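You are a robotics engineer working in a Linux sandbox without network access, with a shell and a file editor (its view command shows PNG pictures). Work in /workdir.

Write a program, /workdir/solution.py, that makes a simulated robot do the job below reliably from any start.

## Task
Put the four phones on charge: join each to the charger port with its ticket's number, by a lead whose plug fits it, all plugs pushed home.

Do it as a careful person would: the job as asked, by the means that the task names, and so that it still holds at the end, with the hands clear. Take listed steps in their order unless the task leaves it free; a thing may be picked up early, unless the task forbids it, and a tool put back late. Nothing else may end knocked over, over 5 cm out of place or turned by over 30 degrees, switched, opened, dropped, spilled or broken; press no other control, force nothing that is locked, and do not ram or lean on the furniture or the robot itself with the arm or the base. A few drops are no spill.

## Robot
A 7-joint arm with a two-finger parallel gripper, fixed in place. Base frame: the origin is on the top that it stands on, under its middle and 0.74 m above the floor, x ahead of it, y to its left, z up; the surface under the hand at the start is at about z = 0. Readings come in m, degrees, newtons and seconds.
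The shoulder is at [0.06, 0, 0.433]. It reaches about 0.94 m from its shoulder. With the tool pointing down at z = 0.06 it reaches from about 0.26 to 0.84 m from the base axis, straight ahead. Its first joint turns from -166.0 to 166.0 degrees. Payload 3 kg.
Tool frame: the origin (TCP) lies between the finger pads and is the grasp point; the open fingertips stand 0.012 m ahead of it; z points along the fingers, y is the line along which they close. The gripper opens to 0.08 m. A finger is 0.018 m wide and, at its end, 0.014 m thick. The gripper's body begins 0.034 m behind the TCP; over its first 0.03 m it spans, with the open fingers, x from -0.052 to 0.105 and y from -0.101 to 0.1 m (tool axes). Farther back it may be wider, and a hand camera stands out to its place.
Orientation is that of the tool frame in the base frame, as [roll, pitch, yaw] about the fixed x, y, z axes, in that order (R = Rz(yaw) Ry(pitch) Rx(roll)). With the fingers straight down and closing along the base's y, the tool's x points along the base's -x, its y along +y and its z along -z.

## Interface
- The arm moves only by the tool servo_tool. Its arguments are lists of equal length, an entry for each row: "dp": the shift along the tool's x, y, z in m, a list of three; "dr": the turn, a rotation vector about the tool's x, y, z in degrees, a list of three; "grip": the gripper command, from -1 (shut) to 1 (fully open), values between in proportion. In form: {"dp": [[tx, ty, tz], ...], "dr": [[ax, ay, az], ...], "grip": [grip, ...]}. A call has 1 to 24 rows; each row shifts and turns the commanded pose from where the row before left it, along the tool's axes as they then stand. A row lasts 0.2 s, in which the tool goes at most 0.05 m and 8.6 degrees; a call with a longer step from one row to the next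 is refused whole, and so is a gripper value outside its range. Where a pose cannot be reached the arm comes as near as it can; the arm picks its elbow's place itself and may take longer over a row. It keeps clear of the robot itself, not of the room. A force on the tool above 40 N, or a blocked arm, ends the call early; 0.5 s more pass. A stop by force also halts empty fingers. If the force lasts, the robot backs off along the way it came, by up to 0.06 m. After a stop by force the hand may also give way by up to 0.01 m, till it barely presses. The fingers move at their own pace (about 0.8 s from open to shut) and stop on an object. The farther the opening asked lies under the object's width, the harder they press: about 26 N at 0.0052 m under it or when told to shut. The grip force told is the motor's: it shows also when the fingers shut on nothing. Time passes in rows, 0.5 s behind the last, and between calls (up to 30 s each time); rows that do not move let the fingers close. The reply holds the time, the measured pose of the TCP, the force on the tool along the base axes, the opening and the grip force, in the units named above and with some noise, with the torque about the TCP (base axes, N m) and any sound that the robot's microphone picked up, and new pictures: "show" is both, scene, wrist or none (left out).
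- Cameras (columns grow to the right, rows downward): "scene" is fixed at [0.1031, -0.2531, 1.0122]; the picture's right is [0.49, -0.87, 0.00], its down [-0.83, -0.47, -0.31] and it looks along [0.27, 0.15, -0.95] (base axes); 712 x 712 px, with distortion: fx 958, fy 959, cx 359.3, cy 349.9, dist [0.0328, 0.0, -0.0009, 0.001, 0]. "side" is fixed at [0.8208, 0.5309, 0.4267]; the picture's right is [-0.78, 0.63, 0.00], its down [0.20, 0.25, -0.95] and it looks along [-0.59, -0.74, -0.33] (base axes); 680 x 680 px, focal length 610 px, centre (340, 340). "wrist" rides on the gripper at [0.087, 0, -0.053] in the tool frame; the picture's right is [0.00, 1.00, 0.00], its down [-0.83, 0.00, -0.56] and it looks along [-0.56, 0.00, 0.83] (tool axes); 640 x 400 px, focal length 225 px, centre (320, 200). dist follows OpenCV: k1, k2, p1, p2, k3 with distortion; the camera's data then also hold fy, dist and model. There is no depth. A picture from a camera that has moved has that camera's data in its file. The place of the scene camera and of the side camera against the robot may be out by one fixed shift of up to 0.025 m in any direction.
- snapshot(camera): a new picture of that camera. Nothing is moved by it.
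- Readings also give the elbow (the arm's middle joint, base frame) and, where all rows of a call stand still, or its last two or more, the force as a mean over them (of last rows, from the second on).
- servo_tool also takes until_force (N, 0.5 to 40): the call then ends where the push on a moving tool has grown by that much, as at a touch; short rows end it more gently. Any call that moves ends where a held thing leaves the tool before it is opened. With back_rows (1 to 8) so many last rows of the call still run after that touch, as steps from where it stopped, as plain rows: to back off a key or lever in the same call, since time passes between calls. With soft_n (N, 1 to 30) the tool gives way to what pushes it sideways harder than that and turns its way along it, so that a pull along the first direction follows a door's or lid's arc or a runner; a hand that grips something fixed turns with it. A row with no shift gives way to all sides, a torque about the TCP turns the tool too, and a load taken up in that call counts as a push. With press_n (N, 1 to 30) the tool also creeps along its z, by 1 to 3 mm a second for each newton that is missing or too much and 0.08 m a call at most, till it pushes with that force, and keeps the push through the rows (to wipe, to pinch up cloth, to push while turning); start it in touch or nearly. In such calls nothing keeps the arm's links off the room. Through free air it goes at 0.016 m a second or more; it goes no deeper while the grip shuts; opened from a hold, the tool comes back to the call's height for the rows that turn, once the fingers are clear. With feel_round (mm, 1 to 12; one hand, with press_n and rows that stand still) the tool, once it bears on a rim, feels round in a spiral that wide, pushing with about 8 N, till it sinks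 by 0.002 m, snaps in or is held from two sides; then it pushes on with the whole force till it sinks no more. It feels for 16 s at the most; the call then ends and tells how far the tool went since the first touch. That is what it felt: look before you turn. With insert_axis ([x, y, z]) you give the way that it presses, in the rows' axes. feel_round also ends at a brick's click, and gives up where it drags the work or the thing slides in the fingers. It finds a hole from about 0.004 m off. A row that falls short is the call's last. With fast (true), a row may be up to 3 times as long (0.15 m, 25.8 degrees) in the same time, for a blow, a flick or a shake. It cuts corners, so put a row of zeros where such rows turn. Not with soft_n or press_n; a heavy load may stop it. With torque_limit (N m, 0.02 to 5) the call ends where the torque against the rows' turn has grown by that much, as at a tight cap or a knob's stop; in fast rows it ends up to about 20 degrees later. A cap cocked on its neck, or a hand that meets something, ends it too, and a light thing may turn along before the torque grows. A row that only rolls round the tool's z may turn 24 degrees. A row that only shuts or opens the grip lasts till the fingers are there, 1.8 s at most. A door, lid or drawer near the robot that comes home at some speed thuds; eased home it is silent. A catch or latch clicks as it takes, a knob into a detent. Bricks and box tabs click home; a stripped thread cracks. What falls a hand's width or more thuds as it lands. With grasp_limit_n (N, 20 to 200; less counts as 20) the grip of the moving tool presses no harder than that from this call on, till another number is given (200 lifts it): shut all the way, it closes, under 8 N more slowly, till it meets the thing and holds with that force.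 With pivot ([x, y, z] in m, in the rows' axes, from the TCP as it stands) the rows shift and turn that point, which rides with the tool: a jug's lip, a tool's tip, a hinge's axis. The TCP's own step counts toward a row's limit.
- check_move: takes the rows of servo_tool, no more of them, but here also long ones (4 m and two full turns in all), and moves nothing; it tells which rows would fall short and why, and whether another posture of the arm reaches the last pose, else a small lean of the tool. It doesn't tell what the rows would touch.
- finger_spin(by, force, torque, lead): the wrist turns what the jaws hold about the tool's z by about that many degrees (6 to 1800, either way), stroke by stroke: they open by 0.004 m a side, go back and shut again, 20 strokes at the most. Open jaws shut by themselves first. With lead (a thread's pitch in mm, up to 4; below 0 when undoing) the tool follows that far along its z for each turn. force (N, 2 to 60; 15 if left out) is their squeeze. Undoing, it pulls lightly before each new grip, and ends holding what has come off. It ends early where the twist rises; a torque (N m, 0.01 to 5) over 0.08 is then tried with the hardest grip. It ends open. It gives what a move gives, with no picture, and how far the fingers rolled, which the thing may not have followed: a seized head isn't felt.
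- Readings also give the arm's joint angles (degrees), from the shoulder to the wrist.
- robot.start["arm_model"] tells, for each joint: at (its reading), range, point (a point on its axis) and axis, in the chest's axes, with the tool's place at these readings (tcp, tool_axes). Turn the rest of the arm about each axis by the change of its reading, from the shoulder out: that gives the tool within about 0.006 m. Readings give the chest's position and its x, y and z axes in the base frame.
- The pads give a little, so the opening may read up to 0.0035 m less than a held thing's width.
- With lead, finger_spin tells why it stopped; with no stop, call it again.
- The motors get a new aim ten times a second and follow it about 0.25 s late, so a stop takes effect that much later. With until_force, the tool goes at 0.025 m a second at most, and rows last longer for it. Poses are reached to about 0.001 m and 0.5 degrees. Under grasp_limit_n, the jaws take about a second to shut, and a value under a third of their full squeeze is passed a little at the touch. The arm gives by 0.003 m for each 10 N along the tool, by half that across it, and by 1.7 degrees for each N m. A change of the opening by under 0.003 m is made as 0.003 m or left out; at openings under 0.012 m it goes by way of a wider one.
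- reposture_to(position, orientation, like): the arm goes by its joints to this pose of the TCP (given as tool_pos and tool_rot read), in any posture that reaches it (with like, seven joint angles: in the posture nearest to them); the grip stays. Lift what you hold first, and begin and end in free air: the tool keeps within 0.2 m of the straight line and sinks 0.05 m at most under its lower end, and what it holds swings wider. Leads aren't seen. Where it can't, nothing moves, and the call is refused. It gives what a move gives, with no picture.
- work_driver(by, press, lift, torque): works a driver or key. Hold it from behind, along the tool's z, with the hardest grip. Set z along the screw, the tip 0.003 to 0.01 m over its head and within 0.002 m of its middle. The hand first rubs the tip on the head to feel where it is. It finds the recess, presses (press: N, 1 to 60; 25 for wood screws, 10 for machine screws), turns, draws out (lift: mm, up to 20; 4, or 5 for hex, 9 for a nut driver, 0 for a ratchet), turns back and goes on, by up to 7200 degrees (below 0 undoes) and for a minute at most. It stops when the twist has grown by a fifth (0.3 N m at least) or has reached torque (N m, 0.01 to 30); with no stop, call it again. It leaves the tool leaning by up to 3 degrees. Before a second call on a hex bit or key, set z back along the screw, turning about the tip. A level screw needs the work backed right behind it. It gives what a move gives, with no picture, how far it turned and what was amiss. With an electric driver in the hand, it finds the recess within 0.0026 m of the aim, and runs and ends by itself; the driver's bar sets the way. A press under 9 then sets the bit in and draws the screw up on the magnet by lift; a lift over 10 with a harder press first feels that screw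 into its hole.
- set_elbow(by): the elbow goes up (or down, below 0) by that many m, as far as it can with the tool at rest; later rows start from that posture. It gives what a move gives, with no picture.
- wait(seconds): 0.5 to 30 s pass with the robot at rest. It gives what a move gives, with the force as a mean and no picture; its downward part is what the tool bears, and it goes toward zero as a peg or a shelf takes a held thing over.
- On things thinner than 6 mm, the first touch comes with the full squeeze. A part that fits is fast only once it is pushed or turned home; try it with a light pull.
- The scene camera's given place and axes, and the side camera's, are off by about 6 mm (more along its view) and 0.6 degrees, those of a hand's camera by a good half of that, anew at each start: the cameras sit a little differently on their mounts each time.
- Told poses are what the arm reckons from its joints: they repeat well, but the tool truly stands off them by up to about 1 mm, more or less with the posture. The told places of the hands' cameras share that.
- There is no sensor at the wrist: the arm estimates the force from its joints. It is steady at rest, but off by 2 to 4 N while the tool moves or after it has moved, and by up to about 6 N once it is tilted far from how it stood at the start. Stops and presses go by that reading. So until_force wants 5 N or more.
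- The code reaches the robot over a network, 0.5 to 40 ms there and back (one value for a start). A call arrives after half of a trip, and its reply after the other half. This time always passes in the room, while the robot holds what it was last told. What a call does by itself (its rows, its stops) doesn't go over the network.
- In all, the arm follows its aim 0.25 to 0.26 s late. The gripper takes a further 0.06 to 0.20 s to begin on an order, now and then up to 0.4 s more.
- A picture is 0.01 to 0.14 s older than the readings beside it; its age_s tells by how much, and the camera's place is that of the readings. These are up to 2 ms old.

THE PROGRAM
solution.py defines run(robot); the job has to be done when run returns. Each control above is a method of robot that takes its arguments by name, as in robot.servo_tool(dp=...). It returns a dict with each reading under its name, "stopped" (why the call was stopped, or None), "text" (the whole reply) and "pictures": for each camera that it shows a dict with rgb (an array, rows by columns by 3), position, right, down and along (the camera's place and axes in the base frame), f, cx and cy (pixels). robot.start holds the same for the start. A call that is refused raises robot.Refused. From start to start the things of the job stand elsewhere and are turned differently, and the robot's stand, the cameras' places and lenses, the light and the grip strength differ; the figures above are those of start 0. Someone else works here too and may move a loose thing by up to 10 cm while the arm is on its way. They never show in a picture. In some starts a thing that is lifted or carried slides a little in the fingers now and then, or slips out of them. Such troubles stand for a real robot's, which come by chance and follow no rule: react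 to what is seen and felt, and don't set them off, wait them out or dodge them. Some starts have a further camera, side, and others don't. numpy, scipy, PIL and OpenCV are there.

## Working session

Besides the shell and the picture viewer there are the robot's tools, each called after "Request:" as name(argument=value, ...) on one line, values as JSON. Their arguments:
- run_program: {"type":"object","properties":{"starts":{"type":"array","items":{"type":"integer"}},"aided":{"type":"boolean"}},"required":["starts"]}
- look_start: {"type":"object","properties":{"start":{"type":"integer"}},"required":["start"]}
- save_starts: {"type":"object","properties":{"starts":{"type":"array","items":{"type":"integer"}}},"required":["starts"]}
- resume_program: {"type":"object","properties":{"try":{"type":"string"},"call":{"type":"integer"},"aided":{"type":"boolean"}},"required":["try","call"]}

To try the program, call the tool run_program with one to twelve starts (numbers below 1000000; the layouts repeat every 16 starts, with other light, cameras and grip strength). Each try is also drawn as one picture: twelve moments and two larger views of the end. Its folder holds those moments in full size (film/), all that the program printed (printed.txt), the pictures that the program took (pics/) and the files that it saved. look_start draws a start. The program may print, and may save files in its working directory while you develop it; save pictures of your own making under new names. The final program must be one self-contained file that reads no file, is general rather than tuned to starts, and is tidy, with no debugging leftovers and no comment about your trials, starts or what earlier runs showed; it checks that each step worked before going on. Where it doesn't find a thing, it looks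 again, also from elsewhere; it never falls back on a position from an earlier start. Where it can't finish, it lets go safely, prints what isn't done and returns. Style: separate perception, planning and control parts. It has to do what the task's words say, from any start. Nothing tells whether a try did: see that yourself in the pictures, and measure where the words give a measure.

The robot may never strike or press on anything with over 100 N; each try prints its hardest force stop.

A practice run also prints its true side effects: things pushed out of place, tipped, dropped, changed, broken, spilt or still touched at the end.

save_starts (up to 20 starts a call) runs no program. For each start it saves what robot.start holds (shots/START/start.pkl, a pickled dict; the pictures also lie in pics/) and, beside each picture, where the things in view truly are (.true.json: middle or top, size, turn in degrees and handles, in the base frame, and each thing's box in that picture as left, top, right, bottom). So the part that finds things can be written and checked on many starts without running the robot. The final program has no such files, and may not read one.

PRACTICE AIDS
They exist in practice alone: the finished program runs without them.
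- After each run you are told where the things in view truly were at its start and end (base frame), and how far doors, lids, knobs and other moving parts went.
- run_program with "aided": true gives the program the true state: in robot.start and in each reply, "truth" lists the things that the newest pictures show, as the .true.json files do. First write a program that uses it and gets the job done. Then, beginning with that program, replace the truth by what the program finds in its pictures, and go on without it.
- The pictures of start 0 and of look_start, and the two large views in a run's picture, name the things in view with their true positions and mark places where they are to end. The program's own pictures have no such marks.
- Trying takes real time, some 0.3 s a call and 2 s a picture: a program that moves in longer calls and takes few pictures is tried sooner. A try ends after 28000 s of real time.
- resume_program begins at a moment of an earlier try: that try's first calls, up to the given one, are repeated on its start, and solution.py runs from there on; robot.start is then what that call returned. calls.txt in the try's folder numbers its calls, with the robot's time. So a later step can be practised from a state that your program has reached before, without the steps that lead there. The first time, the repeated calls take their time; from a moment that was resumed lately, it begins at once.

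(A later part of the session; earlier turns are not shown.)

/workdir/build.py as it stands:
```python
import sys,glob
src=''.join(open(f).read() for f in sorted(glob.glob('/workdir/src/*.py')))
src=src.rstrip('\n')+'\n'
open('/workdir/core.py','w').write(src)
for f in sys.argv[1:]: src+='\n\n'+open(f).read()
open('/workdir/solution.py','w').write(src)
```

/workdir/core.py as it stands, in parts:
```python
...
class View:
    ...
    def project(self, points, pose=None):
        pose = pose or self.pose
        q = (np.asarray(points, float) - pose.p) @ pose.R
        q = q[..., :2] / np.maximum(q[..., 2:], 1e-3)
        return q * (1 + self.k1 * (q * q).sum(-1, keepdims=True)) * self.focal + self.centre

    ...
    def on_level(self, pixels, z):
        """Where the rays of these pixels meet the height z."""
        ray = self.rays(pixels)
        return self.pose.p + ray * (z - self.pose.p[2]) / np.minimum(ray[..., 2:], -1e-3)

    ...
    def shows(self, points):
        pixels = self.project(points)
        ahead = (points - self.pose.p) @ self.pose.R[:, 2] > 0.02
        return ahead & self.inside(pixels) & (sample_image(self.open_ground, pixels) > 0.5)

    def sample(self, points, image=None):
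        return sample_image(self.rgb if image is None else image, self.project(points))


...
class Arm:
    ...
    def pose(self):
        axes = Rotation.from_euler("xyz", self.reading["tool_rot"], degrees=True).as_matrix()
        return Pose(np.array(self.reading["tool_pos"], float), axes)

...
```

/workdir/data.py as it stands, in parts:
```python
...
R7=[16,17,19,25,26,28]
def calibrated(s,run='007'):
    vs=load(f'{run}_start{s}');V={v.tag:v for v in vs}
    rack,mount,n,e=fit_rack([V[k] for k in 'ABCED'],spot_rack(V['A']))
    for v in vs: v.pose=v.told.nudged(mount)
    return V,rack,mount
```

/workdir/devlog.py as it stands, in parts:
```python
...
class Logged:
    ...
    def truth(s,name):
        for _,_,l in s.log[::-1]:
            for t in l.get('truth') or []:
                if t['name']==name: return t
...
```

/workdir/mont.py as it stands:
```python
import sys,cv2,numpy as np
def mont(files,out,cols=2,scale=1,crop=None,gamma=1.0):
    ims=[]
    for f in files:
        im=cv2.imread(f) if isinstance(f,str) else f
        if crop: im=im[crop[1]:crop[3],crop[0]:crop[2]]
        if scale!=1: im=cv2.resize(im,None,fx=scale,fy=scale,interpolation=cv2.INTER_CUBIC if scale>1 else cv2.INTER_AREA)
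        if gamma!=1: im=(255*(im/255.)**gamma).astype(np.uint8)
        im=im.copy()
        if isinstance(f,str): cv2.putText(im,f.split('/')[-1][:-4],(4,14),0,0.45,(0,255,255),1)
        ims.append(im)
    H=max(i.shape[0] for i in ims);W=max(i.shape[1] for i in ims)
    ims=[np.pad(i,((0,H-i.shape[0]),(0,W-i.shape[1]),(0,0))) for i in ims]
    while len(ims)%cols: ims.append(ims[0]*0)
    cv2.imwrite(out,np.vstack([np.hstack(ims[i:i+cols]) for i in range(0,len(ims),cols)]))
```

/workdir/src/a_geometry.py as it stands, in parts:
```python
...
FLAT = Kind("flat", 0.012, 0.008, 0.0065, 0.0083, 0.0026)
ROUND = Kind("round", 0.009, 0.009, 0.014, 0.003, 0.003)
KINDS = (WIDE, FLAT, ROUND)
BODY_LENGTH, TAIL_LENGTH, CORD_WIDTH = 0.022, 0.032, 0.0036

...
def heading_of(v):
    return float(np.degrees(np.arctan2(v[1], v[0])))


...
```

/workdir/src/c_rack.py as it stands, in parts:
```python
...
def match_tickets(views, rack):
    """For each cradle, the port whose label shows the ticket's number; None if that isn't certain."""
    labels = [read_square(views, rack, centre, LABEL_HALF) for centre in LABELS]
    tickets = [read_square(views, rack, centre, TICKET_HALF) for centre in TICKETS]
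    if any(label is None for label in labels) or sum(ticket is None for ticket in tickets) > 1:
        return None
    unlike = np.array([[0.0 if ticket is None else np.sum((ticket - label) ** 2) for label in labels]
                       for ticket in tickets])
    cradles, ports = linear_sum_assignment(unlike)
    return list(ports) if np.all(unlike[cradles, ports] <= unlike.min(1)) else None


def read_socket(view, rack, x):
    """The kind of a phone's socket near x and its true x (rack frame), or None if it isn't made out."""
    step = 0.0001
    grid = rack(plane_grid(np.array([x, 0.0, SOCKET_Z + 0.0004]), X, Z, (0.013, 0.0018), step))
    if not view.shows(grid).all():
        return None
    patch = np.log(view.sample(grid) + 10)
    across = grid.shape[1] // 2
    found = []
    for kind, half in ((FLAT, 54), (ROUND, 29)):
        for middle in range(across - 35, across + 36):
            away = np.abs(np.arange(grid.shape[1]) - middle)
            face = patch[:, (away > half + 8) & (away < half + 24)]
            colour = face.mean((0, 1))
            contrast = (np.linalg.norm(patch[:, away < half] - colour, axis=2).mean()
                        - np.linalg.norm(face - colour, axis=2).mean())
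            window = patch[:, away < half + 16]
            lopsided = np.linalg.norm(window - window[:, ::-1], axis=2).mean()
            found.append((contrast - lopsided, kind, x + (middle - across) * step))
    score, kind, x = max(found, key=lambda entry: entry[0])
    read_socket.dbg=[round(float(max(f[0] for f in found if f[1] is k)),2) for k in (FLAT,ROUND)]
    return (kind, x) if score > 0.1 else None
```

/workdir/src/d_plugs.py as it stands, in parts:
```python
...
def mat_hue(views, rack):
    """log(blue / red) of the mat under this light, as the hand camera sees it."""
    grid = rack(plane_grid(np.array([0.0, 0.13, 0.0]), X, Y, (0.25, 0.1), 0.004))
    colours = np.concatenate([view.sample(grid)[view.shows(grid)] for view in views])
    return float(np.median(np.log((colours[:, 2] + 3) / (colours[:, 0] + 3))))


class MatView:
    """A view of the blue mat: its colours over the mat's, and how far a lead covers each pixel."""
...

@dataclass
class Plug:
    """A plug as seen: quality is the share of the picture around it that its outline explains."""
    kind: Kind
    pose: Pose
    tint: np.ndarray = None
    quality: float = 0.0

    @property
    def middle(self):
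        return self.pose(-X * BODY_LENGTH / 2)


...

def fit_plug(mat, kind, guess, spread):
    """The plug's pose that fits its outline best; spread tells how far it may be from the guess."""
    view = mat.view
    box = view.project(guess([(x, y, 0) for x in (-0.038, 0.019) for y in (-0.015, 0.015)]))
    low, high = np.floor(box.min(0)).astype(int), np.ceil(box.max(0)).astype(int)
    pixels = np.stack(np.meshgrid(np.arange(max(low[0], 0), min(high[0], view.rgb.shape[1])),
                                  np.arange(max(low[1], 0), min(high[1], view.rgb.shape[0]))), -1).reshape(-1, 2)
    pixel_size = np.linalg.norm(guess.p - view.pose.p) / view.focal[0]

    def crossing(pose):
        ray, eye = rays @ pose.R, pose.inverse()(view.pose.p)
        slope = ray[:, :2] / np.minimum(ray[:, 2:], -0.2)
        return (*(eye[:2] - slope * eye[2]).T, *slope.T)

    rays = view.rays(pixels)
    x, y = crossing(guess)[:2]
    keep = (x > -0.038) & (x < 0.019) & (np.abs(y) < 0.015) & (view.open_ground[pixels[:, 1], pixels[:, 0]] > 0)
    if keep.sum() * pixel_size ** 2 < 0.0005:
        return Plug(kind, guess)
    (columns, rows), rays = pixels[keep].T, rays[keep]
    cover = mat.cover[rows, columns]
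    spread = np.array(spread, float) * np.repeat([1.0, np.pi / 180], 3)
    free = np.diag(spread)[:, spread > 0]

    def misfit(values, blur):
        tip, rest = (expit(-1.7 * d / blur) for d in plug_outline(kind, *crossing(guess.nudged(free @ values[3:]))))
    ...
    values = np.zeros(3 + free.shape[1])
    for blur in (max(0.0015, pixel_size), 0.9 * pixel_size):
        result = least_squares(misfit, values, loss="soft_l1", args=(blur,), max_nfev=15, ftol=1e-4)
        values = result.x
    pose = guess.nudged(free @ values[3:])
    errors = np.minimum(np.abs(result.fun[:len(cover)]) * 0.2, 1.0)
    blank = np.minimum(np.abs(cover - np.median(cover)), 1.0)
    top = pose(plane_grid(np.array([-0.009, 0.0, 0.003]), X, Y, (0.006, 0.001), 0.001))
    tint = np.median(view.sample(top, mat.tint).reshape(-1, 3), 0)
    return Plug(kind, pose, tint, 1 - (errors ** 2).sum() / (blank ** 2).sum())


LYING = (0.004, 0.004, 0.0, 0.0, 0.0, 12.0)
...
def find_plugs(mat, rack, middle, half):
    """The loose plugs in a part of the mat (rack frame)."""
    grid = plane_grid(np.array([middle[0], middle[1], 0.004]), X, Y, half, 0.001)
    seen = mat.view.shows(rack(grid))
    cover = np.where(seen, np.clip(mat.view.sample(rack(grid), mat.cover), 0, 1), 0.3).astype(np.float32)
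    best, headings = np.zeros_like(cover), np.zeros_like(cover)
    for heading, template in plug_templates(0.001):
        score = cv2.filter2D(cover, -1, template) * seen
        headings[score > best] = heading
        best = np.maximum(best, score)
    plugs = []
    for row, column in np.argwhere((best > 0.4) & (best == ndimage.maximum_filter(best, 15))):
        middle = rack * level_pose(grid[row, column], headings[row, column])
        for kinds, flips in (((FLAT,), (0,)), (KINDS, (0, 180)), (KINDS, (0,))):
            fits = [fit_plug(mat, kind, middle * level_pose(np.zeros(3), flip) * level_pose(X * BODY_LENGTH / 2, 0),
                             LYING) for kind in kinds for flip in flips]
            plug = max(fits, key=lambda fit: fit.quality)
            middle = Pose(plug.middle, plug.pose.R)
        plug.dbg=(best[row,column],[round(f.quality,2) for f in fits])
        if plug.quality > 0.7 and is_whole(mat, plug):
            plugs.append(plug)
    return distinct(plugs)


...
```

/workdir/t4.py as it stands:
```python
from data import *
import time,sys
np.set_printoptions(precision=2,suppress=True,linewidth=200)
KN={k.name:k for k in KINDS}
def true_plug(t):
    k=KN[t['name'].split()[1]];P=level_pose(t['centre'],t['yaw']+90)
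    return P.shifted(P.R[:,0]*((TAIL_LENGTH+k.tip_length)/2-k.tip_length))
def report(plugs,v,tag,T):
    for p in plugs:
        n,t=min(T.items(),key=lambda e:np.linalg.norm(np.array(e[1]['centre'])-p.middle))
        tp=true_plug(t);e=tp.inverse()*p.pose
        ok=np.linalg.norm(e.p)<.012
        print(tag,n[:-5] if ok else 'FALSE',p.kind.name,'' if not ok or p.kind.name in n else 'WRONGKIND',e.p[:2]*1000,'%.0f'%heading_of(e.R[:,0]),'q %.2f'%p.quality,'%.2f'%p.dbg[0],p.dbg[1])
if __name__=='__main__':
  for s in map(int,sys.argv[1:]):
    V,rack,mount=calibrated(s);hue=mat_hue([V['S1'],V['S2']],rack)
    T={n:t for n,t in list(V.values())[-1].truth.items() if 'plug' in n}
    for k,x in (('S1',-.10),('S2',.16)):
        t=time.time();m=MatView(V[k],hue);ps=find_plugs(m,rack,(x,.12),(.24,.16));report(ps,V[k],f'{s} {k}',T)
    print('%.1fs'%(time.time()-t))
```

```bash
cd /workdir && python3 - <<'E'
s=open('src/c_rack.py').read()
a=s.index('    if any(label is None for label in labels)');b=s.index('def read_socket')
s=s[:a]+'''    if any(label is None for label in labels):
        return None
    unlike = np.array([[1.0 if ticket is None else np.sum((ticket - label) ** 2) for label in labels]
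                       for ticket in tickets])
    cradles, ports = linear_sum_assignment(np.minimum(unlike, 0.6))
    return list(ports) if np.sum(unlike[cradles, ports] < 0.6) >= 3 else None


'''+s[b:]
s=s.replace("    read_socket.dbg=[round(float(max(f[0] for f in found if f[1] is k)),2) for k in (FLAT,ROUND)]\n","")
open('src/c_rack.py','w').write(s)

s=open('src/d_plugs.py').read()
s=s.replace("        plug.dbg=(best[row,column],[round(f.quality,2) for f in fits])\n","")
s=s.replace('''    tint: np.ndarray = None
''','''    colour: np.ndarray = None
''')
s=s.replace('''    tint = np.median(view.sample(top, mat.tint).reshape(-1, 3), 0)
    return Plug(kind, pose, tint, 1 -''','''    colour = colour_of(np.median(view.sample(top, mat.tint).reshape(-1, 3), 0))
    return Plug(kind, pose, colour, 1 -''')
s=s.replace('''@dataclass
class Plug:''','''def colour_of(tint):
    """Lightness and hue, scaled so that sightings of one lead lie within about SAME_COLOUR."""
    return np.stack([np.sqrt(tint[..., 1]) / 0.1, np.arcsinh(10 * np.log(tint[..., 2] / tint[..., 1])) / 0.25], -1)


SAME_COLOUR = 2.6


@dataclass
class Plug:''')
s=s.replace('def fit_plug(mat, kind, guess, spread):','def fit_plug(mat, kind, guess, spread, front=0.019):')
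s=s.replace('''spread tells how far it may be from the guess."""''','''spread tells how far it may be from the guess.

    Only what lies behind front (plug frame) is looked at.
    """''')
s=s.replace('(x < 0.019)','(x < front)').replace('< 0.0005:','< 0.0003:')
s=s.rstrip('\n')+'''


def trace_cord(mat, plug, length=0.36):
    """Points on the mat along the cord behind a plug, as far as it can be followed."""
    view, step = mat.view, CORD_STEP
    points = list(view.on_level(view.project(plug.pose([(-TAIL_LENGTH + step, 0, 0), (-TAIL_LENGTH, 0, 0)])), 0.002))
    bends = np.radians(np.arange(-24, 25, 3))[:, None] + np.radians([-14, -7, 0, 7, 14])[:, None, None] * np.arange(4)
    tint = np.median(view.sample(plug.pose(-np.linspace(0.026, 0.04, 8)[:, None] * X), mat.tint), 0)
    doubt = 0
    while len(points) * step < length and doubt < 4:
        angles = np.radians(heading_of(points[-1] - points[-2])) + bends.reshape(-1, 4)
        ahead = np.stack([np.cos(angles), np.sin(angles), 0 * angles], -1)
        arcs = points[-1] + np.cumsum(ahead * step, 1)
        middle, left, right = (np.clip(view.sample(arcs + np.cross(Z, ahead) * side, mat.cover), 0, 1)
                               for side in (0.0, 0.0042, -0.0042))
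        alike = np.exp(-np.sum(np.log(view.sample(arcs, mat.tint) / tint) ** 2, -1) / 0.5)
        ridge = (middle - (left + right) / 2) * (0.4 + 0.6 * alike) * view.shows(arcs)
        best = np.argmax(ridge @ (1.5, 1.0, 0.8, 0.6) - 0.5 * np.abs(bends.reshape(-1, 4)).mean(1))
        doubt = doubt + 1 if ridge[best, 0] < 0.2 else 0
        points.append(arcs[best, 0])
    return np.array(points[:len(points) - doubt])


'''
open('src/d_plugs.py','w').write(s)
s=open('src/a_geometry.py').read()
s=s.replace('BODY_LENGTH, TAIL_LENGTH, CORD_WIDTH = 0.022, 0.032, 0.0036','BODY_LENGTH, TAIL_LENGTH = 0.022, 0.032\nCORD_WIDTH, CORD_LENGTH, CORD_STEP = 0.0036, 0.38, 0.005')
open('src/a_geometry.py','w').write(s)
E
python3 build.py; cat > t10.py <<'E'
from t4 import *
from mont import mont
ims=[]
for s in R7:
    V,rack,mount=calibrated(s);hue=mat_hue([V['S1'],V['S2']],rack)
    T={n:t for n,t in list(V.values())[-1].truth.items() if 'plug' in n}
    for k in ('S1','S2'):
        v=V[k];m=MatView(v,hue);im=cv2.resize(v.rgb[...,::-1].astype(np.uint8),None,fx=1,fy=1)
        for n,t in T.items():
            tp=true_plug(t)
            if not v.shows(tp(np.array([[.01,0,0],[-.03,0,0]]))).all(): continue
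            p=fit_plug(m,KN[n.split()[1]],tp,LYING)
            c=trace_cord(m,p);col={'b':(0,255,255),'g':(0,255,0),'w':(0,0,255),'o':(255,0,0)}[n[0]]
            for q in v.project(c)[::2]+(0 if 'wide' in n else .0): cv2.circle(im,tuple(np.round(q).astype(int)),1 if 'wide' in n else 3,col,1)
        ims.append(im[100:])
mont(ims,'dbg/a.png',cols=3)
E
python3 t10.py
```

```text
(no output)
```

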